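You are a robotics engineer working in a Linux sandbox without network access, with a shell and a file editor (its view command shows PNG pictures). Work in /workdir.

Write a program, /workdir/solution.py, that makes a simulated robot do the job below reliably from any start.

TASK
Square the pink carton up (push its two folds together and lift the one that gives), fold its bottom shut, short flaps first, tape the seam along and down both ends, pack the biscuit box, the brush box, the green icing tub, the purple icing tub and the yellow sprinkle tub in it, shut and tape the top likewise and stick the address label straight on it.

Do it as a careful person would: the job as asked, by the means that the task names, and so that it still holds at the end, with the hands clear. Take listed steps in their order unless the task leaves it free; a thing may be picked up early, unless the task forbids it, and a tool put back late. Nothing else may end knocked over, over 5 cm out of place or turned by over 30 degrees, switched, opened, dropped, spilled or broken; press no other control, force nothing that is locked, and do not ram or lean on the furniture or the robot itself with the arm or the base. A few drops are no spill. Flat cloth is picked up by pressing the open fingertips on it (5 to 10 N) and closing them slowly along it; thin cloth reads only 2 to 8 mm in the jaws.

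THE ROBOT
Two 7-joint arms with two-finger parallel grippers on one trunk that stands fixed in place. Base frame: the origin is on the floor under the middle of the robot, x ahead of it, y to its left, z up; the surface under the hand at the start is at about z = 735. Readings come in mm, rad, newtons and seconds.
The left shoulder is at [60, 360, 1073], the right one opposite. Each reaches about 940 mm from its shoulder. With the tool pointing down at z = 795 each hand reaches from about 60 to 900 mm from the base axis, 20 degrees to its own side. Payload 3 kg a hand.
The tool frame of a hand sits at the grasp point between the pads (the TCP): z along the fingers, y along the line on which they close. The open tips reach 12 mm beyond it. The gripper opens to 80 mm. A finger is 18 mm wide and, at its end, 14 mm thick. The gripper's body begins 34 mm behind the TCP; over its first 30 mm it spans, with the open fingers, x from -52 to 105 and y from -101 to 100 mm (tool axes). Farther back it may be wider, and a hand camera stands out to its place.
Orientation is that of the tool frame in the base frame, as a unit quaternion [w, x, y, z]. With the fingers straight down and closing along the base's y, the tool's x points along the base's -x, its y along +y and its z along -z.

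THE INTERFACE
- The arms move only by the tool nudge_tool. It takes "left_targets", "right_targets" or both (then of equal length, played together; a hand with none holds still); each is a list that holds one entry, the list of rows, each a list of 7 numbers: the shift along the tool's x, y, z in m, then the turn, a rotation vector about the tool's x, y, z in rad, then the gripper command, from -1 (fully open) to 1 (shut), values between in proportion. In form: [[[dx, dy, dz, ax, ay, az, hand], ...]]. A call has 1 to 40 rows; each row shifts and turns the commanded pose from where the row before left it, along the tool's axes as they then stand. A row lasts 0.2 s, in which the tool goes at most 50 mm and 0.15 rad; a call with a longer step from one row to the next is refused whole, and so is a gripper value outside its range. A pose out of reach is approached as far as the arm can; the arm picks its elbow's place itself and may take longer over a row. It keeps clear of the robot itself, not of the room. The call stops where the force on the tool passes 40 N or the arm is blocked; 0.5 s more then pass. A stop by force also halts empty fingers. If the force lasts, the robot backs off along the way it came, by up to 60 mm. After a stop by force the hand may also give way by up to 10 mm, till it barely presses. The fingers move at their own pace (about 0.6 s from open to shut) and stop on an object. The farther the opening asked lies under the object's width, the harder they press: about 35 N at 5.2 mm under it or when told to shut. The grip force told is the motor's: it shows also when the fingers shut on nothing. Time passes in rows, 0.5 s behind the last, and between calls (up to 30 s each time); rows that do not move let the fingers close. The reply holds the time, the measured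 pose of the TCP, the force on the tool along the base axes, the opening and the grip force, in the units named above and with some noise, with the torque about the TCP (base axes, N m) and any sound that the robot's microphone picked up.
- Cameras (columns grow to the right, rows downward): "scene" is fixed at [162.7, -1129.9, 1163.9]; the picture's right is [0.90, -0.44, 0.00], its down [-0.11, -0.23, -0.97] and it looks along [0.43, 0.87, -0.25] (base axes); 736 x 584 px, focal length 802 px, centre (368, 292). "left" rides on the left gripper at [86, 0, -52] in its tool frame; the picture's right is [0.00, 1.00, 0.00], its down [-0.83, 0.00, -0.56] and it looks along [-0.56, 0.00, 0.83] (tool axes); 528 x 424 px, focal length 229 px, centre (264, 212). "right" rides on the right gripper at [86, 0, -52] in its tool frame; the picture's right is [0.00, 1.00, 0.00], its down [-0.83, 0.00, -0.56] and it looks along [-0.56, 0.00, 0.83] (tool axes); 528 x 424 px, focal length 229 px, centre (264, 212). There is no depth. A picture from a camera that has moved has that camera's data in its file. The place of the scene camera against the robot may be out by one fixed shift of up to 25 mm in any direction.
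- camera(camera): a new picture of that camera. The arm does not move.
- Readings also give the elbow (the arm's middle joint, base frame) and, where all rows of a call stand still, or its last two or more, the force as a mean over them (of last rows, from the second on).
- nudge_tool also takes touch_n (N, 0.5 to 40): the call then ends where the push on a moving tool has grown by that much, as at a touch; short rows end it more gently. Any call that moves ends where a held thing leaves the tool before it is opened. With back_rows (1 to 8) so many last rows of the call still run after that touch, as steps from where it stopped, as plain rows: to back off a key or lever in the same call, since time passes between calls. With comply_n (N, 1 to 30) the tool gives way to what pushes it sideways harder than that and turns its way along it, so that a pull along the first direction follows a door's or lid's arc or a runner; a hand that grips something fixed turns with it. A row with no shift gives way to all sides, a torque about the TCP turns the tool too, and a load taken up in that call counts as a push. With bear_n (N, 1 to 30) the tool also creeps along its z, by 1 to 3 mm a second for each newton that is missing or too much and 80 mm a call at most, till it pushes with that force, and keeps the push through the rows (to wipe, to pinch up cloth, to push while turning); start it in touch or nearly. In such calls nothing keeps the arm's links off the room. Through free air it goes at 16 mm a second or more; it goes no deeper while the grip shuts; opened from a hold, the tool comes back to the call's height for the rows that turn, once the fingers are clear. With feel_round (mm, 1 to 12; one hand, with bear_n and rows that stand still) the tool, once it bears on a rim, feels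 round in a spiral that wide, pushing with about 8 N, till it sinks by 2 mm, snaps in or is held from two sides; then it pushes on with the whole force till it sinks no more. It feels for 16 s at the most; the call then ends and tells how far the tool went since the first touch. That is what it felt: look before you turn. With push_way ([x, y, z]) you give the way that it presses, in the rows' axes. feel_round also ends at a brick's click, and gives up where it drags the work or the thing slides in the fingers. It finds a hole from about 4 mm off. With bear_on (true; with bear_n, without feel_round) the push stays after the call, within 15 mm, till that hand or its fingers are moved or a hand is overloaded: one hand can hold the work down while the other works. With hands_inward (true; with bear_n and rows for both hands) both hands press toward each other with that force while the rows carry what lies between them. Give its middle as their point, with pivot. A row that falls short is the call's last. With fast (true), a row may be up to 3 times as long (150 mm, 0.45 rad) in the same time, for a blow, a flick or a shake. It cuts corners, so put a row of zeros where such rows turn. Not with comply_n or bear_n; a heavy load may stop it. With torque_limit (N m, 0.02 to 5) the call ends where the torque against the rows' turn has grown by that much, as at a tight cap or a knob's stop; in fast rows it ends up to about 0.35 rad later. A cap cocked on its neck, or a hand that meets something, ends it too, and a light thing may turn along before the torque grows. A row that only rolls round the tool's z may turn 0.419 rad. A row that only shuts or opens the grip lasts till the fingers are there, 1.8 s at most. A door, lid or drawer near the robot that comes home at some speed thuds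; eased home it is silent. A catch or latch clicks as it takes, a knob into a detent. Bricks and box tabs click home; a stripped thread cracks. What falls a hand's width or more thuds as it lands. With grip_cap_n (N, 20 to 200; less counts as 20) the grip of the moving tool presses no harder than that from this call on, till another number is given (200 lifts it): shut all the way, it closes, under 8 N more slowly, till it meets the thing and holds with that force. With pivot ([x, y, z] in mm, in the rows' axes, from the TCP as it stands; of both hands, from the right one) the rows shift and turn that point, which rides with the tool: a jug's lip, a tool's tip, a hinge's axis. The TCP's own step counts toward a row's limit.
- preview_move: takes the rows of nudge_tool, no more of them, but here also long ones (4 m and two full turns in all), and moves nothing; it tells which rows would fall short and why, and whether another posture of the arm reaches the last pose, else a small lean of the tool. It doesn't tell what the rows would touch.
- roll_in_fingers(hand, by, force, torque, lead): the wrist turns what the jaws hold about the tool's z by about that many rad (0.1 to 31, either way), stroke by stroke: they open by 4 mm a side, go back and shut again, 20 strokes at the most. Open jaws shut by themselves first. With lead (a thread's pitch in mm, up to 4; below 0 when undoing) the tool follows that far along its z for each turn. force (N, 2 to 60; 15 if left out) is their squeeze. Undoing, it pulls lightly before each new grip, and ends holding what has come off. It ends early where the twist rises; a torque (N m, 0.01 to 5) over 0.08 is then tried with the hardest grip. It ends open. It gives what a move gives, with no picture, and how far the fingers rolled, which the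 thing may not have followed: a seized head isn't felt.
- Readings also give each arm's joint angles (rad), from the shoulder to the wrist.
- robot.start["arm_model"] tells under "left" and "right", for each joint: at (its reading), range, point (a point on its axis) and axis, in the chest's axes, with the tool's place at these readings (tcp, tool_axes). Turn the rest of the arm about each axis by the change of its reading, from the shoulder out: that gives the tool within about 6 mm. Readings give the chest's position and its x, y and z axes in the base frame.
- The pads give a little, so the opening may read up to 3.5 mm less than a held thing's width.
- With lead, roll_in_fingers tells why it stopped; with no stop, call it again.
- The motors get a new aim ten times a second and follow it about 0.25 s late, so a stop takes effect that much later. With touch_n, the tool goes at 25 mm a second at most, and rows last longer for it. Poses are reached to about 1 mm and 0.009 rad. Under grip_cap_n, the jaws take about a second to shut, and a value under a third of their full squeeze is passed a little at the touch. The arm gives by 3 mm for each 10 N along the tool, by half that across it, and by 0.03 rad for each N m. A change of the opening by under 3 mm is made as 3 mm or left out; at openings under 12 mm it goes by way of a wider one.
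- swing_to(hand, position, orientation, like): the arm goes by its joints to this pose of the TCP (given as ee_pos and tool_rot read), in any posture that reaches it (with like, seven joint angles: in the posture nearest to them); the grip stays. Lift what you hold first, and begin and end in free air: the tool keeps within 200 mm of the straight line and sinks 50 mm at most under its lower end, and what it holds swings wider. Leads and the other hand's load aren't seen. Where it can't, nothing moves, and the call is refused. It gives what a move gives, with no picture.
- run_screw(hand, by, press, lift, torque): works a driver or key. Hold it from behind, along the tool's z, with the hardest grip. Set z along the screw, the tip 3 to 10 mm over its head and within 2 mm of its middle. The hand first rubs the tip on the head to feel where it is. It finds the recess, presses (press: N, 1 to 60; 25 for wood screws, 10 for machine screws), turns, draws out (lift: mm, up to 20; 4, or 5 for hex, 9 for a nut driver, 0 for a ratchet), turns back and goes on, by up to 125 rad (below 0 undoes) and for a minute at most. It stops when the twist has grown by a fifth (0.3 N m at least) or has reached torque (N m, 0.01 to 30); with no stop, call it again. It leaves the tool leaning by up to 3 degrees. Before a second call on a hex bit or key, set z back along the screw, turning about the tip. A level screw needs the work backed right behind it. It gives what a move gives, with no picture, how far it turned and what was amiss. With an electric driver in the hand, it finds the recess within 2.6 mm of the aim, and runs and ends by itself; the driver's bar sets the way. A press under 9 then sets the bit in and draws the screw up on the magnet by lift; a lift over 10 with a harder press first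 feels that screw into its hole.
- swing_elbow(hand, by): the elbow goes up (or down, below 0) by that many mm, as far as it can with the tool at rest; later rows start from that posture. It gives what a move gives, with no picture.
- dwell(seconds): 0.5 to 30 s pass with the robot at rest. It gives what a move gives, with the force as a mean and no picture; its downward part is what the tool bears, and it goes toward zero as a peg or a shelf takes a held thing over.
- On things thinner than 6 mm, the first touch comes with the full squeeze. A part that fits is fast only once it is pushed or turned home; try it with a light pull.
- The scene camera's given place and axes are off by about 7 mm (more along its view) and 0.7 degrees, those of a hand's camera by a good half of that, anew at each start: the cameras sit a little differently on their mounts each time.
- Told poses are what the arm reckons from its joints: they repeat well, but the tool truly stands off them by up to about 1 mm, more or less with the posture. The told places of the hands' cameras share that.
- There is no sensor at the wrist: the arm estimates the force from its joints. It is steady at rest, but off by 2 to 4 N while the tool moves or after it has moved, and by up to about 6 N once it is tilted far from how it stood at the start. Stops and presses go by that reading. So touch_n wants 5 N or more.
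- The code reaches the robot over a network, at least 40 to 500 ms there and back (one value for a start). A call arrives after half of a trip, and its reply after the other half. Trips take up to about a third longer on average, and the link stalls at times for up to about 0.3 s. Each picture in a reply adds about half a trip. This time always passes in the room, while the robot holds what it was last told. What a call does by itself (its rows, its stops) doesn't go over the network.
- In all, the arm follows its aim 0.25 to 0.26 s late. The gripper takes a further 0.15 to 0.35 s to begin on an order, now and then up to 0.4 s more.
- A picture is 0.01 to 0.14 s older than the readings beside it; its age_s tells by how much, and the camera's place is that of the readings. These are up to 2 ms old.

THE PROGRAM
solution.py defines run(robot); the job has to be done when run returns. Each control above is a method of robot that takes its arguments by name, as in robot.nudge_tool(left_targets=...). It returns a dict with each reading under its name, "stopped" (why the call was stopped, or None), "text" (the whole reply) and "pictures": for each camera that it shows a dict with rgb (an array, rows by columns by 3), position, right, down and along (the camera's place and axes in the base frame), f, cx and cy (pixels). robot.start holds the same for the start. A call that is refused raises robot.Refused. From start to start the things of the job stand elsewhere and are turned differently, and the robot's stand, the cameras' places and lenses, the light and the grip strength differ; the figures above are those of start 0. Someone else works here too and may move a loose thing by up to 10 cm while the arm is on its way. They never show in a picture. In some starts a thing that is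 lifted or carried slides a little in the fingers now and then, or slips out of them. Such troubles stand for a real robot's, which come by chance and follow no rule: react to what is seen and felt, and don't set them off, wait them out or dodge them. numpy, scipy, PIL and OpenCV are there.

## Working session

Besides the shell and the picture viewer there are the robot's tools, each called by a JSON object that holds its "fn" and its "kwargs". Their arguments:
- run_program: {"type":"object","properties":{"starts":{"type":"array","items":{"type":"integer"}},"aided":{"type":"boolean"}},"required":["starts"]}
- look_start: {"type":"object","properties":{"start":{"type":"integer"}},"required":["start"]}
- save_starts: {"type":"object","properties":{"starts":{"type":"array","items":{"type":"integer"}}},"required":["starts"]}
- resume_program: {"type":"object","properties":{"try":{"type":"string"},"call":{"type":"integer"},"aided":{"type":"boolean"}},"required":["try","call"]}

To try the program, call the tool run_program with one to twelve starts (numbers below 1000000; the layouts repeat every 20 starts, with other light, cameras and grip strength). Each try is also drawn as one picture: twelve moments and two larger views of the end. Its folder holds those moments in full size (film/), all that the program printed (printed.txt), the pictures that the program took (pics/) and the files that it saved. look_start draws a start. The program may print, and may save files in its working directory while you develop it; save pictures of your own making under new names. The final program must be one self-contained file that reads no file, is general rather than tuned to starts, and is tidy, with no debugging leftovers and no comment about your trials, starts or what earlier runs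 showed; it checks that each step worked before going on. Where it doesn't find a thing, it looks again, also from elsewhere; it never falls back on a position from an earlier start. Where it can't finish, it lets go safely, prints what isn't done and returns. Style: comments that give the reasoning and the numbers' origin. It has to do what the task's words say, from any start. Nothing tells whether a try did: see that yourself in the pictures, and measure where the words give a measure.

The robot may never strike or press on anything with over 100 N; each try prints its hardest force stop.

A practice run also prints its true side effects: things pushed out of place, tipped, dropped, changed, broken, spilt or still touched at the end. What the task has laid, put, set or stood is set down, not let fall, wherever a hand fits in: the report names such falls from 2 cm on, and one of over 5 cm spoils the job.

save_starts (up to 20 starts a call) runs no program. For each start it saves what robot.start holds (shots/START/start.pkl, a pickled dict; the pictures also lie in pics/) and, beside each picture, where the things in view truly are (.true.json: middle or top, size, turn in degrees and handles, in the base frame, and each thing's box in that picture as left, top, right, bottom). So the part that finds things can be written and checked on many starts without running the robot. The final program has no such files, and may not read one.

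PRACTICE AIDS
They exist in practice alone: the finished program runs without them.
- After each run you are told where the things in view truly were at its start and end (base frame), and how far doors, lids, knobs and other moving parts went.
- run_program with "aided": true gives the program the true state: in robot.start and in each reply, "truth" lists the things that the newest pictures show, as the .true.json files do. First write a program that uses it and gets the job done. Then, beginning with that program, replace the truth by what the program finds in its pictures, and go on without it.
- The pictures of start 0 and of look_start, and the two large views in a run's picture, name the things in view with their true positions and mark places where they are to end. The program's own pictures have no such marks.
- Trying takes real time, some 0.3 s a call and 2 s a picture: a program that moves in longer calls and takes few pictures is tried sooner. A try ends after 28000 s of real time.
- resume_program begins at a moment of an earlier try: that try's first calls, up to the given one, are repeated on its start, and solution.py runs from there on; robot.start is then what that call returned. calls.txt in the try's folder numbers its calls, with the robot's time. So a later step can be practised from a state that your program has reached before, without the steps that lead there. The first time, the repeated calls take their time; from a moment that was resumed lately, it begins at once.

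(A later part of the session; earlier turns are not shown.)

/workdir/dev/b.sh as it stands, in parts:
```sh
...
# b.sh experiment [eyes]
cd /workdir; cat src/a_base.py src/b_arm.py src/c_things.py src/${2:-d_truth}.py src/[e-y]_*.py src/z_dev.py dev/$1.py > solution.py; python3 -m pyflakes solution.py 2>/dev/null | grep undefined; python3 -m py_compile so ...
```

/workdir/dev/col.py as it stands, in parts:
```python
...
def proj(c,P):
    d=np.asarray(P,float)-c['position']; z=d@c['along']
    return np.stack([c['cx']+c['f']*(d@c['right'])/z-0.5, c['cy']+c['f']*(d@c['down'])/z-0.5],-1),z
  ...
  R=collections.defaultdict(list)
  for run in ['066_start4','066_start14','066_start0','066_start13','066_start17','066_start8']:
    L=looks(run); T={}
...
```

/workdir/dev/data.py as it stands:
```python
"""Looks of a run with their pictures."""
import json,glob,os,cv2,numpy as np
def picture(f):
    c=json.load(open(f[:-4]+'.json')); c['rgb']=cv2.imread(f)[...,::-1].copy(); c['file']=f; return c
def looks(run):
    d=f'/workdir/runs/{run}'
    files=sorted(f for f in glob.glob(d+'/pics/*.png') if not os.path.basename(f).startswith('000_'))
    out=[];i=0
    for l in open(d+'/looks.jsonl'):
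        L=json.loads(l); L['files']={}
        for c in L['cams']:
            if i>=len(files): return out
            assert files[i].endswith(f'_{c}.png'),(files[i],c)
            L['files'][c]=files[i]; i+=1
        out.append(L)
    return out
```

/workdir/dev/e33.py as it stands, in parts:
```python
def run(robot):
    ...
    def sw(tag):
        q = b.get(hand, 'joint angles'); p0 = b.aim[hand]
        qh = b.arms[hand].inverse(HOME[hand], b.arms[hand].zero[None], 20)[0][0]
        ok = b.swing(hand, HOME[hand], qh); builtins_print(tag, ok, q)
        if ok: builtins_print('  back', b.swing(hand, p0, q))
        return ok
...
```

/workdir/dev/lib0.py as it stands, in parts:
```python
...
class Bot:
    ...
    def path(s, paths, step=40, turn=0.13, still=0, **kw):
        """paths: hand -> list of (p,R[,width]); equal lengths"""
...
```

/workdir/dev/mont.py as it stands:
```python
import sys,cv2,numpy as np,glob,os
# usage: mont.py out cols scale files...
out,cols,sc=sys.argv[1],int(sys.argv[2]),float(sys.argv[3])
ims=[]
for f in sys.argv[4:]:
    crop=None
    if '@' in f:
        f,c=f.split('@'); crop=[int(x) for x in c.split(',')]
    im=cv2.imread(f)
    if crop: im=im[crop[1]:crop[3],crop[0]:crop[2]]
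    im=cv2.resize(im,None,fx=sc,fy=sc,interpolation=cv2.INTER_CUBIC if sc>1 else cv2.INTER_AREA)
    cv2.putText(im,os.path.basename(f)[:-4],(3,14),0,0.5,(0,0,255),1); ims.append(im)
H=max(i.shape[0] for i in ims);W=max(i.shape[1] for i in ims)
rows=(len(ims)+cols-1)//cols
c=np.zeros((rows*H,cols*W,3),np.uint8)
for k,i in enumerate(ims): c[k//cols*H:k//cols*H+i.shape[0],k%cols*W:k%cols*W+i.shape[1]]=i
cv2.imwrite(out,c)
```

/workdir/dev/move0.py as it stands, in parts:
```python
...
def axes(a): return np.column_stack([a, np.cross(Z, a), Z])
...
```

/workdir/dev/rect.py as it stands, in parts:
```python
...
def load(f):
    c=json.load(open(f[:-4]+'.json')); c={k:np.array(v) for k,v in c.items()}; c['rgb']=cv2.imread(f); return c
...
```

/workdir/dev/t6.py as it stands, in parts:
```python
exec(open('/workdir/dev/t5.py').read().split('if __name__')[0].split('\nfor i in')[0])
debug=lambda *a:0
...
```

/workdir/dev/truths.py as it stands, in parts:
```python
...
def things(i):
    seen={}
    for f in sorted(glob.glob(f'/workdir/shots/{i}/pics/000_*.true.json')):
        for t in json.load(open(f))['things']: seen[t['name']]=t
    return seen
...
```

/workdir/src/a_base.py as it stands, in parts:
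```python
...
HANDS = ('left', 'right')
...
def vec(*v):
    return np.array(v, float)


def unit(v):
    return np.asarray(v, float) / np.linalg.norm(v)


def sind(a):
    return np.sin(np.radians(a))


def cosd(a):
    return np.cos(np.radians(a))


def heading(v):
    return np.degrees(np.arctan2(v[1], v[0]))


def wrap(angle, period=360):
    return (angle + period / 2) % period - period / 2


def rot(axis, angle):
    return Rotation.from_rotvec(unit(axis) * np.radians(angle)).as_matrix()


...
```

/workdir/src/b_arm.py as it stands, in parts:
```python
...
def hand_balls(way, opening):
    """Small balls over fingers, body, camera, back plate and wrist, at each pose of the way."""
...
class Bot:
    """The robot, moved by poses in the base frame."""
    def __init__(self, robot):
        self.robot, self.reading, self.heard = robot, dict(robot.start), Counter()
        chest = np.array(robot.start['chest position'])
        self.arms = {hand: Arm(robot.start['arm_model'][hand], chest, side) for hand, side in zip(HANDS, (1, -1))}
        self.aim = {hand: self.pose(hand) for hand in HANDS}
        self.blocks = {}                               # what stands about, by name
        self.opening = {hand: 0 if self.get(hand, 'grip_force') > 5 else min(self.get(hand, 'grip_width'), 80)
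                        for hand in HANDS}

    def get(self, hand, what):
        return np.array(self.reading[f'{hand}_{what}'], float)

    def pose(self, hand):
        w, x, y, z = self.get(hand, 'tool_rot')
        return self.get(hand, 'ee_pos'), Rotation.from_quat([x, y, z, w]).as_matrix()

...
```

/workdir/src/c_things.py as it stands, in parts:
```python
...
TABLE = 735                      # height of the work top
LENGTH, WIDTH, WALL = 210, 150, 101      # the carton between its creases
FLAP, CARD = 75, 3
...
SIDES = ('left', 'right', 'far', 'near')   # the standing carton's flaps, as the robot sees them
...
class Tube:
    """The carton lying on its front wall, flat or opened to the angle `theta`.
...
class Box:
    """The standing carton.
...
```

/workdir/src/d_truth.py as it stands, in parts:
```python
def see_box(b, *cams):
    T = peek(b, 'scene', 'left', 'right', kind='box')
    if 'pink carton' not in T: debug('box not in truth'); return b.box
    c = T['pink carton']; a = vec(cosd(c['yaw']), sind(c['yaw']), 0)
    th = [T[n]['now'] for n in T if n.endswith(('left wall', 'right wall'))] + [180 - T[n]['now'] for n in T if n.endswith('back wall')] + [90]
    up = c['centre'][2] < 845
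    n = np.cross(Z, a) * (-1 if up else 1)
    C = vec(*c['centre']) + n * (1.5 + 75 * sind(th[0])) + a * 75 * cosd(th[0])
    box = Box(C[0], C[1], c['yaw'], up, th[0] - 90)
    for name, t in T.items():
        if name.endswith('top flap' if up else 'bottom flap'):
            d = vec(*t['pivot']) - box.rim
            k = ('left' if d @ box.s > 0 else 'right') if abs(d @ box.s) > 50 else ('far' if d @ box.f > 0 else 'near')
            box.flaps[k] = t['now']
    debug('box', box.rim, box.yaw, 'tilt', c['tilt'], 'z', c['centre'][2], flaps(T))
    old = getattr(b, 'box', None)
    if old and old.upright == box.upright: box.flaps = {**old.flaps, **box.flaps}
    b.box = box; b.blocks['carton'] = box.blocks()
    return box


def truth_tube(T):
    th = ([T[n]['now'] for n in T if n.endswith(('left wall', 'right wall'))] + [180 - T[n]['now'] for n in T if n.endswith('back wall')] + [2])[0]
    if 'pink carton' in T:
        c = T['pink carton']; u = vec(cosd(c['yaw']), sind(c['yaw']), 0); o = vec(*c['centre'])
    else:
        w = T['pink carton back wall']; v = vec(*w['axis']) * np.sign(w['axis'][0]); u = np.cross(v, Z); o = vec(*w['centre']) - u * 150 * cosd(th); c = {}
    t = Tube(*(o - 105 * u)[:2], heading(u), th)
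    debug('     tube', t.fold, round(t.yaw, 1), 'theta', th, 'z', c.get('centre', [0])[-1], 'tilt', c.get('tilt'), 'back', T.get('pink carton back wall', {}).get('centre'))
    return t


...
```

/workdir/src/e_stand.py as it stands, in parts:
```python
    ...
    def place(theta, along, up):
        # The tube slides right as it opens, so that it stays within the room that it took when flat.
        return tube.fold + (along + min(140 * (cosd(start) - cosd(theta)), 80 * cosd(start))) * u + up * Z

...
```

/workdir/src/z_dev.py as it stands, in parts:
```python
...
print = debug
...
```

View /workdir/v/a.png

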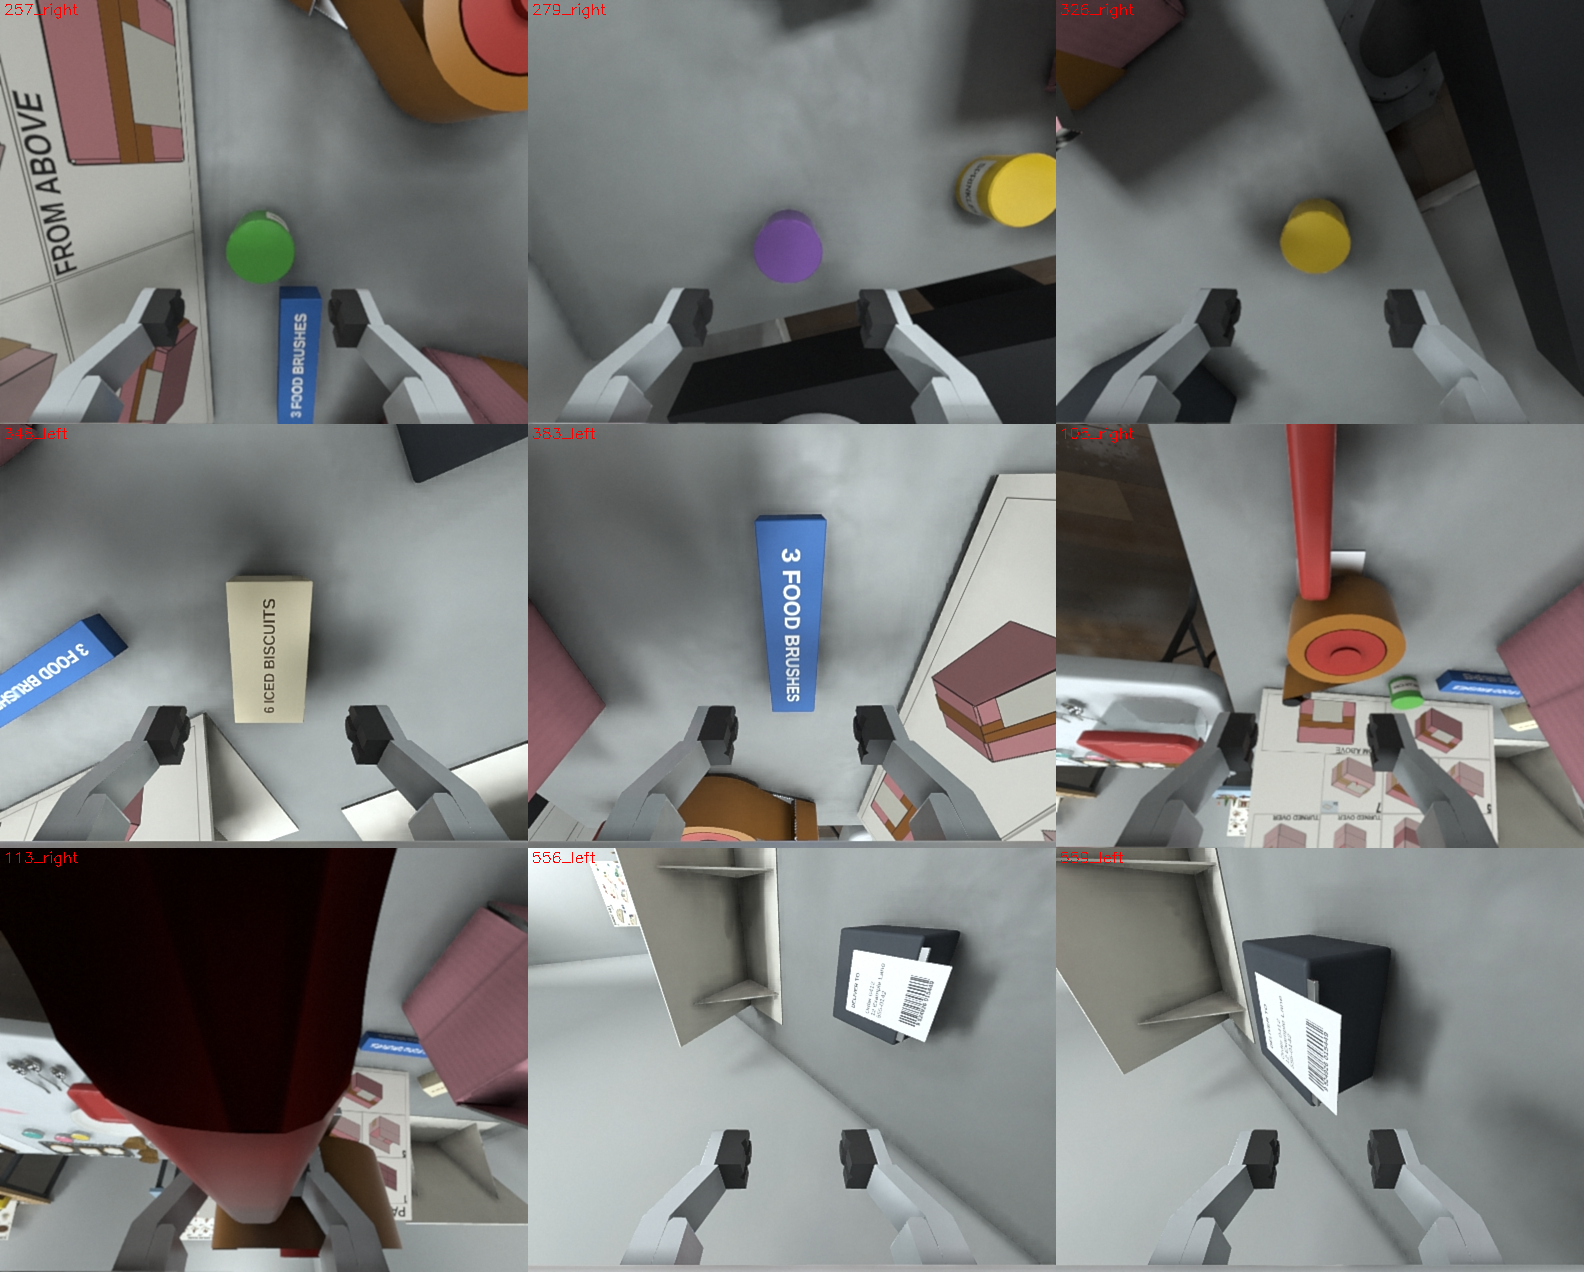

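```bash
cd /workdir; cat > src/c_vision.py <<'E'


# ---------------------------------------------------------------- pictures

CAMERAS = ('scene', *HANDS)
# Hue, how far it may stray, least and most saturation, and least brightness against the grey work top.
COLOURS = {'pink': (349, 8, 0.15, 0.62, 0.12), 'red': (3, 8, 0.42, 1, 0.2), 'orange': (30, 11, 0.42, 1, 0.25),
           'yellow': (48, 8, 0.42, 1, 0.4), 'green': (109, 25, 0.25, 1, 0.25), 'blue': (218, 15, 0.28, 1, 0.3),
           'purple': (273, 20, 0.22, 1, 0.25), 'cream': (45, 17, 0.075, 0.4, 0.9), 'white': (0, 180, 0, 0.1, 1.25)}


def grid(xs, ys, z):
    x, y = np.meshgrid(xs, ys)
    return np.stack([x, y, np.full(x.shape, z)], -1)


def sample(image, at, outside=0):
    at = np.clip(at, -9999, 9999).astype(np.float32)
    return cv2.remap(image, at[..., 0], at[..., 1], cv2.INTER_LINEAR, borderValue=outside)


class View:
    """A picture, white-balanced on the work top, with the parts known that the robot itself hides.

    `mount` is how far the camera sits off its told place: a shift in mm and a turn in degrees, in its own axes.
    """

    def __init__(self, camera, picture, mount, balls, cast):
        self.camera, self.mount = camera, mount
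        self.eye, self.axes = np.array(picture['position']), np.array([picture[k] for k in ('right', 'down', 'along')]).T
        self.f, self.centre = picture['f'], vec(picture['cx'], picture['cy']) - 0.5
        rgb = np.asarray(picture['rgb'], np.float32)
        self.clear = np.ones(rgb.shape[:2], np.float32)
        for at, depth, radius in zip(*self.project(balls[:, :3]), balls[:, 3]):
            # A ball off the axis is drawn out by the wide lens.
            wide = self.f * radius / max(depth, radius) * np.hypot(1, np.linalg.norm(at - self.centre) / self.f / 1.4)
            if depth > radius and np.abs(at).max() < 2000:
                cv2.circle(self.clear, tuple(map(int, at)), int(wide + 3), 0, -1)
        at = self.project(grid(np.arange(380, 760, 6), np.arange(-450, 450, 6), TABLE))[0]
        top = sample(rgb, at)[sample(self.clear, at) > 0.99]
        top = top[(np.ptp(top, axis=1) < 0.22 * top.max(1)) & (top.min(1) > 45) & (top.max(1) < 250)]
        self.cast = np.median(top, 0) if len(top) > 200 else cast
        self.rgb = rgb / self.cast.astype(np.float32)
        self.hsv = cv2.cvtColor(cv2.GaussianBlur(self.rgb, (0, 0), 0.7), cv2.COLOR_RGB2HSV)
        self.masks = {}

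    def project(self, points, mount=None):
        mount = self.mount if mount is None else mount
        local = ((points - self.eye) @ self.axes - mount[:3]) @ Rotation.from_rotvec(np.radians(mount[3:])).as_matrix()
        return self.centre + self.f * local[..., :2] / np.maximum(local[..., 2:], 5), local[..., 2]

    def mask(self, colour):
        if colour not in self.masks:
            hue, stray, least, most, bright = COLOURS[colour]
            h, s, v = np.moveaxis(self.hsv, -1, 0)
            found = ((np.abs(wrap(h - hue)) <= stray) & (s >= least) & (s <= most) & (v > bright)).astype(np.uint8)
            # Closing covers the print on things.
            self.masks[colour] = cv2.morphologyEx(found, cv2.MORPH_CLOSE, np.ones((5, 5))).astype(np.float32)
        return self.masks[colour]

    def share(self, colour, points):
        """How many of the points can be seen, and which share of those has the colour."""
        at = self.project(points.reshape(1, -1, 3))[0]
        seen = sample(self.clear, at) > 0.99
        return seen.sum(), sample(self.mask(colour), at)[seen].sum() / max(seen.sum(), 1)

    def outline(self, solids, gap):
        """Points on the outline of convex solids: the two vertices that each lies between, how far, and the normal."""
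        corners, depth = self.project(np.vstack(solids))
        corners = np.clip(corners, -3000, 3000).astype(np.float32)
        covered, edges, first = np.zeros_like(self.clear), [], 0
        for solid in solids:
            hull = first + cv2.convexHull(corners[first:first + len(solid)], returnPoints=False)[:, 0]
            cv2.fillConvexPoly(covered, np.rint(corners[hull] * 16).astype(np.int32), 1, shift=4)
            first += len(solid)
            for i, j in zip(hull, np.roll(hull, -1)):
                run = corners[j] - corners[i]
                length = np.linalg.norm(run)
                if length > 1 and min(depth[i], depth[j]) > 20:
                    n = int(np.clip(length / 5, 1, 40))
                    edges += [(i, j, (k + 0.5) / n, run[1] / length, -run[0] / length) for k in range(n)]
        edges = np.array(edges).reshape(-1, 5)
        at = self.project(on_edges(solids, edges))[0][:, None] + edges[:, None, 3:] * vec(-gap, 0, 2.5, gap + 2)[:, None]
        if len(edges):
            keep = (sample(covered, at)[:, 2:].max(1) < 0.5) & (sample(self.clear, at).min(1) > 0.99)
            edges, at = edges[keep], at[keep]
        return edges, at[:, 1]

    def edges(self, colour, at, normals, reach):
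        """How far along each normal the colour ends, in pixels; nan where it does not within `reach`."""
        wide = max(3, reach // 2)
        steps = np.arange(-reach - wide + 0.5, reach + wide)
        sums = np.cumsum(sample(self.mask(colour), at[:, None] + normals[:, None] * steps[:, None]), 1)
        sums = np.c_[np.zeros(len(at)), sums]
        fall = (2 * sums[:, wide:-wide] - sums[:, :-2 * wide] - sums[:, 2 * wide:]) / wide
        best = np.argmax(fall - 0.2 * np.abs(np.linspace(-1, 1, 2 * reach + 1)), 1)
        found = best - reach
        # Blur is even-handed only in what is linear in the pixels, so the fine place is where the tint has half gone.
        hue, stray = COLOURS[colour][:2]
        tint = np.ones(3) if COLOURS[colour][4] > 0.8 else cosd(hue - vec(0, 120, 240))
        across = at[:, None] + normals[:, None] * (found[:, None] + np.arange(-3.5, 4))[..., None]
        profile = sample(self.rgb, across) @ tint
        inner, outer = profile[:, :2].mean(1, keepdims=True), profile[:, -2:].mean(1, keepdims=True)
        fine = np.clip((profile[:, 1:-1] - outer) / np.maximum(inner - outer, 0.02), 0, 1).sum(1) - 3
        return np.where((fall[np.arange(len(at)), best] > 0.5) & (inner - outer > 0.03)[:, 0], found + fine, np.nan)


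def on_edges(solids, edges):
    corners, k = np.vstack(solids), edges[:, 2:3]
    return corners[edges[:, 0].astype(int)] * (1 - k) + corners[edges[:, 1].astype(int)] * k


def fit(views, shape, guess, doubt, reach=12, loose=None):
    """Moves a shape till its outline lies on the edges of its colour in all views.

    `shape(numbers, eye)` gives {colour: convex solids}; `doubt` is how far off each guessed number may be.
    `loose` tells the same of camera mounts that are to be fitted along. Returns the numbers, the share of
    the visible outline that was met, and how many points that is.
    """
    loose, n = loose or {}, len(guess)
    mounts = {view.camera: view.mount for view in views if view.camera in loose}
    prior = np.concatenate([guess, *mounts.values()]).astype(float)
    doubt = np.concatenate([doubt, *(loose[camera] for camera in mounts)])
    x = prior.copy()

    def places(x, marks):
        """Where the outline's points lie along their normals, in pixels."""
        out = []
        for view, colour, edges in marks:
            mount = x[n:].reshape(-1, 6)[list(mounts).index(view.camera)] if view.camera in mounts else None
            out.append(np.sum(view.project(on_edges(shape(x[:n], view.eye)[colour], edges), mount)[0] * edges[:, 3:], 1))
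        return np.concatenate(out)

    for span in [r for r in (30, 30, 20, 20, 12, 12, 7, 4, 3) if r <= reach]:
        marks, offsets = [], []
        for view in views:
            for colour, solids in shape(x[:n], view.eye).items():
                edges, at = view.outline(solids, min(span, 6))
                if len(edges):
                    marks.append((view, colour, edges))
                    offsets.append(view.edges(colour, at, edges[:, 3:], span))
        if not marks:
            return x[:n], 0, 0
        offsets, here = np.concatenate(offsets), places(x, marks)
        found = np.isfinite(offsets)
        slopes = np.array([(places(x + 0.01 * step, marks) - here) / 0.01 for step in np.eye(len(x))]).T[found]
        move = np.zeros(len(x))
        for scale in span * vec(1, 0.5, 0.25, 0.25):
            # Neighbouring points share their errors, so each counts as if it were good to 2 pixels only.
            weights = 0.25 / (1 + ((offsets[found] - slopes @ move) / scale) ** 2) ** 2
            move = np.linalg.solve(slopes.T * weights @ slopes + np.diag(doubt ** -2),
                                   slopes.T * weights @ offsets[found] + (prior - x) / doubt ** 2)
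        x += move
        for k, mount in enumerate(mounts.values()):
            mount[:] = x[n + 6 * k:n + 6 * k + 6]
    met = np.sum(np.abs(offsets[found] - slopes @ move) < 2)
    return x[:n], met / len(offsets), met


def search(views, colour, z, length, width, yaws, count=3):
    """The likeliest (x, y, yaw) for a patch of this colour and size at this height, with none of it round about."""
    cell = max(3, width // 16)
    xs, ys = np.arange(180, 960, cell), np.arange(-640, 640, cell)
    votes, voters = 0, 0.5
    for view in views:
        at = view.project(grid(xs, ys, z))[0]
        seen = sample(view.clear, at)
        votes, voters = votes + seen * sample(view.mask(colour), at), voters + seen
    patch, scores = (votes / voters).astype(np.float32), []
    steps = np.arange(-(length // cell), length // cell + 1) * cell * 1.0
    for yaw in yaws:
        along, across, _ = np.moveaxis(np.abs(grid(steps, steps, 0) @ rot(Z, yaw)), -1, 0)
        beyond = np.maximum(along - length / 2, across - width / 2)
        inside, around = beyond < 0, (beyond > 0) & (beyond < 6 * cell)
        scores.append(cv2.filter2D(patch, -1, inside / inside.sum() - around / around.sum()))
    scores, places = np.array(scores), []
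    for _ in range(count):
        k, i, j = np.unravel_index(scores.argmax(), scores.shape)
        if scores[k, i, j] > 0.12:
            places.append(vec(xs[j], ys[i], yaws[k]))
        scores[:, max(i - 10, 0):i + 11, max(j - 10, 0):j + 11] = 0
    return places


# ---------------------------------------------------------------- shapes, as convex solids

def cuboid(place, length, width, low, high, ahead=0, aside=0):
    corners = [(ahead + i * length / 2, aside + j * width / 2, z) for i in (-1, 1) for j in (-1, 1) for z in (low, high)]
    return np.array(corners) @ rot(Z, place[2]).T + vec(*place[:2], TABLE)


def cylinder(place, radius, low, high, ahead=0, aside=0):
    ring = [(ahead + radius * cosd(a), aside + radius * sind(a), z) for a in range(0, 360, 10) for z in (low, high)]
    return np.array(ring) @ rot(Z, place[2]).T + vec(*place[:2], TABLE)


def carton_faces(middle, along, across, axis, skew, ends, eye):
    """The faces of the carton's walls and flaps that are turned to the eye; the cut edges are not pink.

    `ends` gives, for the end that `axis` points to and for the other, the flaps' angles in the order of SIDES.
    """
    slant = across * cosd(skew) + along * sind(skew)
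    walls = [(side * LENGTH / 2 * along, side * (along * cosd(skew) - across * sind(skew)), WIDTH / 2 * slant, 3.5)
             for side in (1, -1)] + [(side * WIDTH / 2 * slant, side * across, LENGTH / 2 * along, 0) for side in (1, -1)]
    faces = []

    def add(crease, run, half, normal):
        crease = crease + CARD / 2 * np.sign((eye - crease) @ normal) * normal
        faces.append(np.array([crease - half, crease + half, crease + half + run, crease - half + run]))

    for k, (at, out, half, lower) in enumerate(walls):
        at = middle + at + CARD / 2 * out
        add(at - WALL / 2 * axis, WALL * axis, half, out)
        for up, angles in zip((axis, -axis), ends):
            a = angles[k]
            add(at + (WALL / 2 - lower) * up, FLAP * (up * cosd(a) - out * sind(a)), half - 1.5 * unit(half),
                out * cosd(a) + up * sind(a))
    return {'pink': faces}


def tube_shape(numbers, eye):
    tube = Tube(*numbers)
    middle = tube.fold + (LENGTH + WIDTH * cosd(tube.theta)) / 2 * tube.u + (CARD + WIDTH / 2 * sind(tube.theta)) * Z
    return carton_faces(middle, tube.u, Z, tube.v, 90 - tube.theta, np.zeros((2, 4)), eye)


def box_shape(upright):
    def shape(numbers, eye):
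        box = Box(*numbers[:3], upright)
        return carton_faces(box.rim - WALL / 2 * Z, box.s, box.f, Z, numbers[3], (numbers[4:], [90 * upright] * 4), eye)

    return shape
E
cat > dev/vis.py <<'E'
import sys; sys.path.insert(0,'/workdir/dev')
from data import *
import time,pickle
for f in ('a_base','b_arm','c_things','c_vision'): exec(open(f'/workdir/src/{f}.py').read())
np.set_printoptions(precision=1, suppress=True, linewidth=200)
def debug(*a): pass
class Rb:
    def __init__(s,i): s.start=pickle.load(open(f'/workdir/shots/{i%20}/start.pkl','rb'))
def own_balls(b,hand):
    return hand_balls([b.pose(hand)],b.get(hand,'grip_width'))
def hiding(b,camera):
    balls=[]
    for hand,arm in b.arms.items():
        links=arm.balls(b.get(hand,'joint angles'))
        fine=own_balls(b,hand)
        balls+=[fine[:6]] if hand==camera else [links[:7],fine]
    return np.vstack(balls)
class Run:
    def __init__(s,run):
        s.L=looks(run); s.b=Bot(Rb(int(run.split('start')[1]))); s.mounts={c:np.zeros(6) for c in CAMERAS}; s.cast={c:vec(150,150,150) for c in CAMERAS}
    def views(s,l,cams=None):
        s.b.reading.update(l['reading']); out=[]
        for c,f in l['files'].items():
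            if cams and c not in cams: continue
            v=View(c,picture(f),s.mounts[c],hiding(s.b,c),s.cast[c]); s.cast[c]=v.cast; v.file=f; out.append(v)
        return out
def draw(views,shape,x,out,cols=3,scale=1,span=4):
    fs=[]
    for k,v in enumerate(views):
        im=np.clip(v.rgb[...,::-1]*150,0,255); im=(im*(0.5+0.5*v.clear[...,None])).astype(np.uint8); S=2
        im=cv2.resize(im,None,fx=S,fy=S,interpolation=cv2.INTER_LINEAR)
        for colour,solids in shape(x,v.eye).items():
            e,at=v.outline(solids,span)
            if not len(e): continue
            d=v.edges(colour,at,e[:,3:],span)
            for a,dd in zip(at,d):
                cv2.circle(im,tuple(map(int,np.rint((a+0.5)*S-0.5))),1,(0,255,0) if abs(dd)<1 else (0,255,255) if abs(dd)<2 else (255,0,0) if np.isnan(dd) else (0,0,255),-1)
        im=cv2.resize(im,(1056,848),interpolation=cv2.INTER_AREA)
        f=f'/tmp/d{k}_'+os.path.basename(v.file); cv2.imwrite(f,im); fs.append(f)
    import subprocess; subprocess.run(['python3','/workdir/dev/mont.py',out,str(cols),str(scale/2)]+fs)
def true_tube(T):
    th = ([T[n]['now'] for n in T if n.endswith(('left wall', 'right wall'))] + [180 - T[n]['now'] for n in T if n.endswith('back wall')] + [2])[0]
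    if 'pink carton' in T:
        c = T['pink carton']; u = vec(cosd(c['yaw']), sind(c['yaw']), 0); o = vec(*c['centre'])
    else:
        w = T['pink carton back wall']; v = vec(*w['axis']) * np.sign(w['axis'][0]); u = np.cross(v, Z); o = vec(*w['centre']) - u * 150 * cosd(th)
    return vec(*(o - 105 * u)[:2], heading(u), th)
RUNS=['066_start4','066_start14','066_start0','066_start13','066_start17','066_start8']
E
cat > dev/v1.py <<'E'
exec(open('/workdir/dev/vis.py').read())
LOOSE={'scene':vec(12,12,12,.7,.7,.7),'left':vec(3,3,3,.35,.35,.35),'right':vec(3,3,3,.35,.35,.35)}
for run in RUNS:
    r=Run(run); t=time.time(); V=sum((r.views(l) for l in r.L[:3]),[]); T={}
    for l in r.L[:3]: T.update(l['truth'])
    tt=true_tube(T); t1=time.time()
    c=search(V[:3],'pink',741,360,250,np.arange(-130,-45,5),1)[0]; t2=time.time()
    g=vec(*(c[:2]-180*vec(cosd(c[2]),sind(c[2]))),c[2],2)
    x,q,n=fit(V[1:],tube_shape,g,vec(30,30,10,.01),20); print(run,'coarse',g-tt,'plain',x-tt,round(q,2),n)
    x,q,n=fit(V,tube_shape,x,vec(30,30,10,.01),12,LOOSE); print('   calib',x-tt,round(q,2),n,r.mounts,np.round([t1-t,t2-t1,time.time()-t2],2))
    if run==RUNS[0]: draw(V,tube_shape,x,'v/a.png')
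E
python3 dev/v1.py
```

```text
066_start4 coarse [ 8.7 17.1 -2.   0. ] plain [0.  0.9 0.5 0. ] 0.85 883
   calib [-1.1  0.4  0.6  0. ] 0.85 1004 {'scene': array([ 3.3, 17.5,  2.5, -0.3,  0.1,  0.9]), 'left': array([-0.8, -3.1,  3.8, -0.2, -0.1,  0.3]), 'right': array([-2.2,  0.2, -1.2, -0.1, -0. , -0.1])} [0.2 0.  0.5]
066_start14 coarse [5. 5. 0. 0.] plain [-0.3  1.8  0.7  0. ] 0.62 596
   calib [0.3 0.  0.2 0. ] 0.89 1002 {'scene': array([ 5. ,  8.4, 12.1, -0.2,  0.1,  0.5]), 'left': array([-1.5,  0.5,  1.9, -0.1, -0.2,  0.3]), 'right': array([ 1.8, -3.7,  1.3,  0.3,  0.1, -0.2])} [0.1 0.  0.5]
066_start0 coarse [-1.9 15.   3.   0. ] plain [ 4.   0.1  0.6 -0. ] 0.5 491
   calib [ 0.3 -0.9  0.1  0. ] 0.94 1065 {'scene': array([ 9.9, 21.2, 10.5, -0.4,  0.7, -0.1]), 'left': array([ 3.6, -1.5,  8.4, -0. , -0. , -0. ]), 'right': array([-4.1, -5.3, -1. , -0.1, -0.4,  0.4])} [0.1 0.  0.5]
066_start13 coarse [1.6 6.9 1.  0. ] plain [ 0.3  2.9 -0.  -0. ] 0.62 640
   calib [-0.1  1.1  0.   0. ] 0.93 1151 {'scene': array([ 1.2, 16.4, 27.8,  0.2, -0.1,  0. ]), 'left': array([-0.6, -0.6, -1.3, -0.4, -0. , -0.6]), 'right': array([ 1.3, -4.5,  5.2,  0.1, -0. ,  0.2])} [0.1 0.  0.5]
066_start17 coarse [15.8  6.6 -1.   0. ] plain [ 0.8  3.5  0.8 -0. ] 0.61 637
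   calib [-0.9 -0.4  0.5  0. ] 0.84 1001 {'scene': array([ 7.5, 21.7,  4.6, -1. ,  0.2,  0.6]), 'left': array([-1.5, -2.8, -1.7, -0.1, -0.1, -0.1]), 'right': array([-3.2, -4. ,  6.9, -0.1, -0.6,  0.1])} [0.1 0.  0.5]
066_start8 coarse [13.  11.8 -1.   0. ] plain [ 8.8 -0.4 -1.5 -0. ] 0.59 613
   calib [ 0.9  0.6 -0.6  0. ] 0.91 1130 {'scene': array([ 2.1, 11.1,  7.4, -0.5,  0.2,  0.3]), 'left': array([-4.7, -6.4, -1.5,  0. , -0.2, -0.5]), 'right': array([-1.5, -2.6, -2.3, -0.2,  0.3,  0. ])} [0.1 0.  0.5]
```

View /workdir/v/a.png

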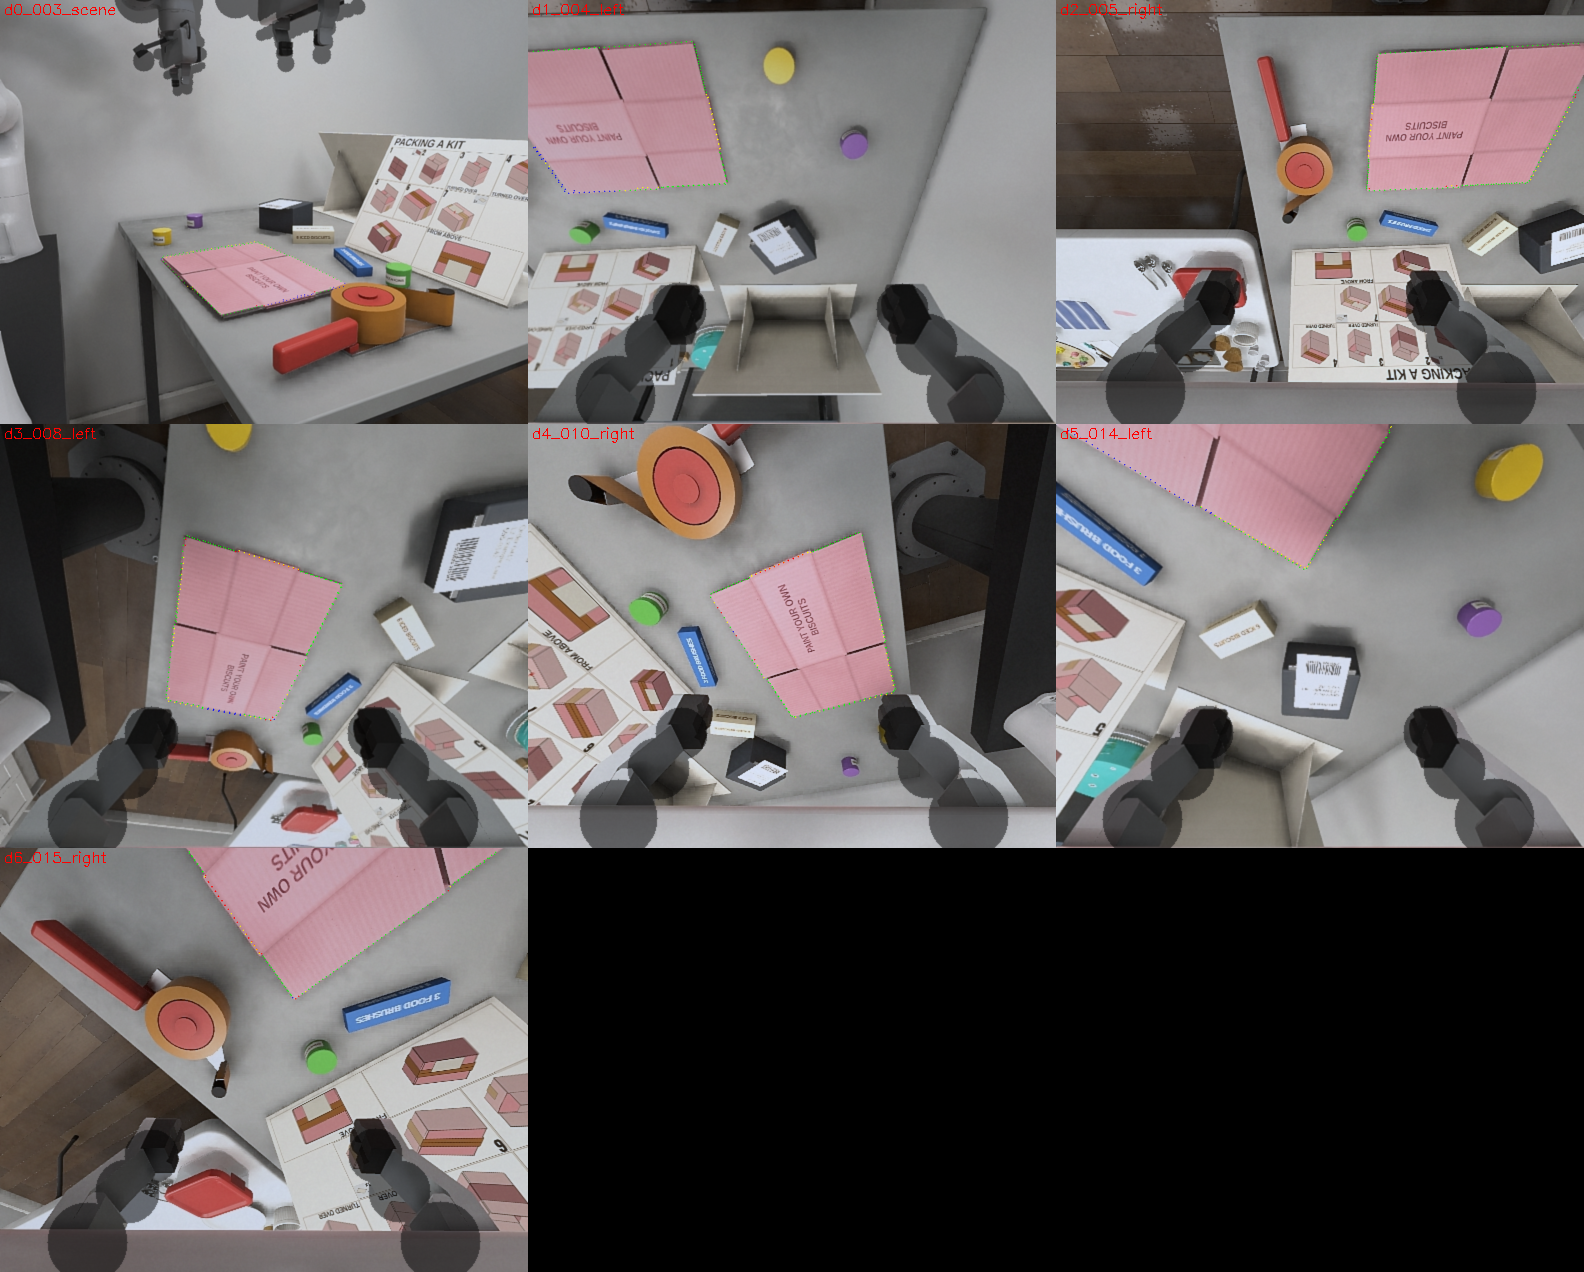

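```bash
cd /workdir; cat > dev/v2.py <<'E'
exec(open('/workdir/dev/vis.py').read())
r=Run(RUNS[0]); v=r.views(r.L[0])[1]
for p in ((30,150),(20,60),(100,160),(160,80),(150,170),(300,100),(200,30),(450,100),(60,205)): print(p,np.round(v.hsv[p[1],p[0]].astype(float)*[1,100,100]),picture(v.file)['rgb'][p[1],p[0]])
# hue/sat of pixels well inside the true carton, all looks
import collections
for run in RUNS:
    r=Run(run); H=collections.defaultdict(list)
    for l in r.L[:8]:
        if l['kind'] not in('survey','tube'): continue
        try: tt=true_tube(l['truth'])
        except KeyError: continue
        for v in r.views(l):
            m=np.zeros_like(v.clear)
            for s in tube_shape(tt,v.eye)['pink']:
                at,z=v.project(s)
                if z.min()>20: cv2.fillConvexPoly(m,np.rint(at).astype(np.int32),1)
            m=cv2.erode(m*v.clear,np.ones((25,25)))>0
            H[v.camera].append(v.hsv[m][::7])
    for c,h in H.items():
        h=np.vstack(h); h[:,0]=wrap(h[:,0]); h=h[h[:,1]>0.1]; print(run,c,np.round(np.percentile(h*[1,100,100],[1,5,50,95,99],axis=0).T).tolist())
# finger pixels
ims=[]
for run,n in (('066_start14',228),('066_start14',352),('066_start4',57),('066_start4',51)):
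    r=Run(run); l=[l for l in r.L if l['n']==n][0]; c=[c for c in l['files'] if c!='scene'][0]; print(l['reading'][c+'_grip_width']); ims.append(l['files'][c]+'@0,260,528,424')
import subprocess; subprocess.run(['python3','dev/mont.py','v/a.png','2','1.5']+ims)
E
python3 dev/v2.py
```

```text
(30, 150) [328.  13. 128.] [220 188 189]
(20, 60) [347.  25. 122.] [210 155 155]
(100, 160) [345.  21. 128.] [221 172 171]
(160, 80) [348.  26. 121.] [209 152 152]
(150, 170) [344.  21. 128.] [220 172 171]
(300, 100) [178.   1.  93.] [159 158 147]
(200, 30) [163.   1.  88.] [151 150 139]
(450, 100) [213.   2. 108.] [182 181 170]
(60, 205) [202.   1. 110.] [189 187 174]
066_start4 scene [[-24.0, -19.0, -12.0, -5.0, -0.0], [16.0, 19.0, 28.0, 36.0, 38.0], [43.0, 49.0, 120.0, 147.0, 152.0]]
066_start4 left [[-27.0, -20.0, -12.0, -7.0, -6.0], [15.0, 18.0, 26.0, 32.0, 33.0], [62.0, 70.0, 127.0, 140.0, 142.0]]
066_start4 right [[-25.0, -21.0, -13.0, -9.0, -8.0], [17.0, 19.0, 27.0, 30.0, 36.0], [90.0, 104.0, 129.0, 146.0, 147.0]]
066_start14 scene [[-14.0, -13.0, -11.0, -10.0, -6.0], [26.0, 28.0, 30.0, 32.0, 34.0], [63.0, 87.0, 109.0, 159.0, 164.0]]
066_start14 left [[-15.0, -14.0, -11.0, -8.0, -8.0], [27.0, 27.0, 29.0, 32.0, 33.0], [66.0, 71.0, 136.0, 156.0, 160.0]]
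066_start14 right [[-14.0, -13.0, -11.0, -10.0, -9.0], [27.0, 27.0, 29.0, 32.0, 34.0], [86.0, 97.0, 128.0, 150.0, 155.0]]
066_start0 scene [[-16.0, -14.0, -11.0, -9.0, 3.0], [16.0, 25.0, 30.0, 32.0, 55.0], [42.0, 86.0, 136.0, 168.0, 171.0]]
066_start0 left [[-15.0, -13.0, -11.0, -8.0, -7.0], [25.0, 26.0, 29.0, 33.0, 34.0], [82.0, 93.0, 144.0, 183.0, 191.0]]
066_start0 right [[-16.0, -15.0, -12.0, -9.0, -8.0], [22.0, 25.0, 28.0, 30.0, 35.0], [91.0, 118.0, 139.0, 158.0, 175.0]]
066_start13 scene [[-15.0, -13.0, -11.0, -8.0, -6.0], [25.0, 27.0, 29.0, 31.0, 35.0], [91.0, 108.0, 141.0, 170.0, 175.0]]
066_start13 left [[-14.0, -13.0, -10.0, -7.0, -5.0], [24.0, 26.0, 29.0, 33.0, 34.0], [79.0, 86.0, 144.0, 166.0, 170.0]]
066_start13 right [[-16.0, -14.0, -11.0, -10.0, -9.0], [23.0, 26.0, 28.0, 29.0, 32.0], [102.0, 120.0, 136.0, 153.0, 165.0]]
066_start17 scene [[-15.0, -14.0, -12.0, -8.0, -5.0], [16.0, 26.0, 29.0, 39.0, 41.0], [45.0, 56.0, 163.0, 200.0, 217.0]]
066_start17 left [[-25.0, -16.0, -11.0, -8.0, -7.0], [15.0, 21.0, 29.0, 32.0, 33.0], [95.0, 107.0, 153.0, 223.0, 234.0]]
066_start17 right [[-15.0, -14.0, -11.0, -9.0, -8.0], [26.0, 27.0, 28.0, 30.0, 33.0], [94.0, 103.0, 130.0, 157.0, 172.0]]
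066_start8 scene [[-14.0, -13.0, -11.0, -9.0, -8.0], [25.0, 27.0, 29.0, 32.0, 36.0], [94.0, 121.0, 149.0, 175.0, 182.0]]
066_start8 left [[-14.0, -12.0, -11.0, -10.0, -9.0], [24.0, 27.0, 29.0, 30.0, 31.0], [102.0, 127.0, 144.0, 169.0, 171.0]]
066_start8 right [[-13.0, -12.0, -11.0, -10.0, -10.0], [27.0, 28.0, 29.0, 31.0, 35.0], [99.0, 114.0, 141.0, 160.0, 165.0]]
65.8
51.8
80.1
19.9
```

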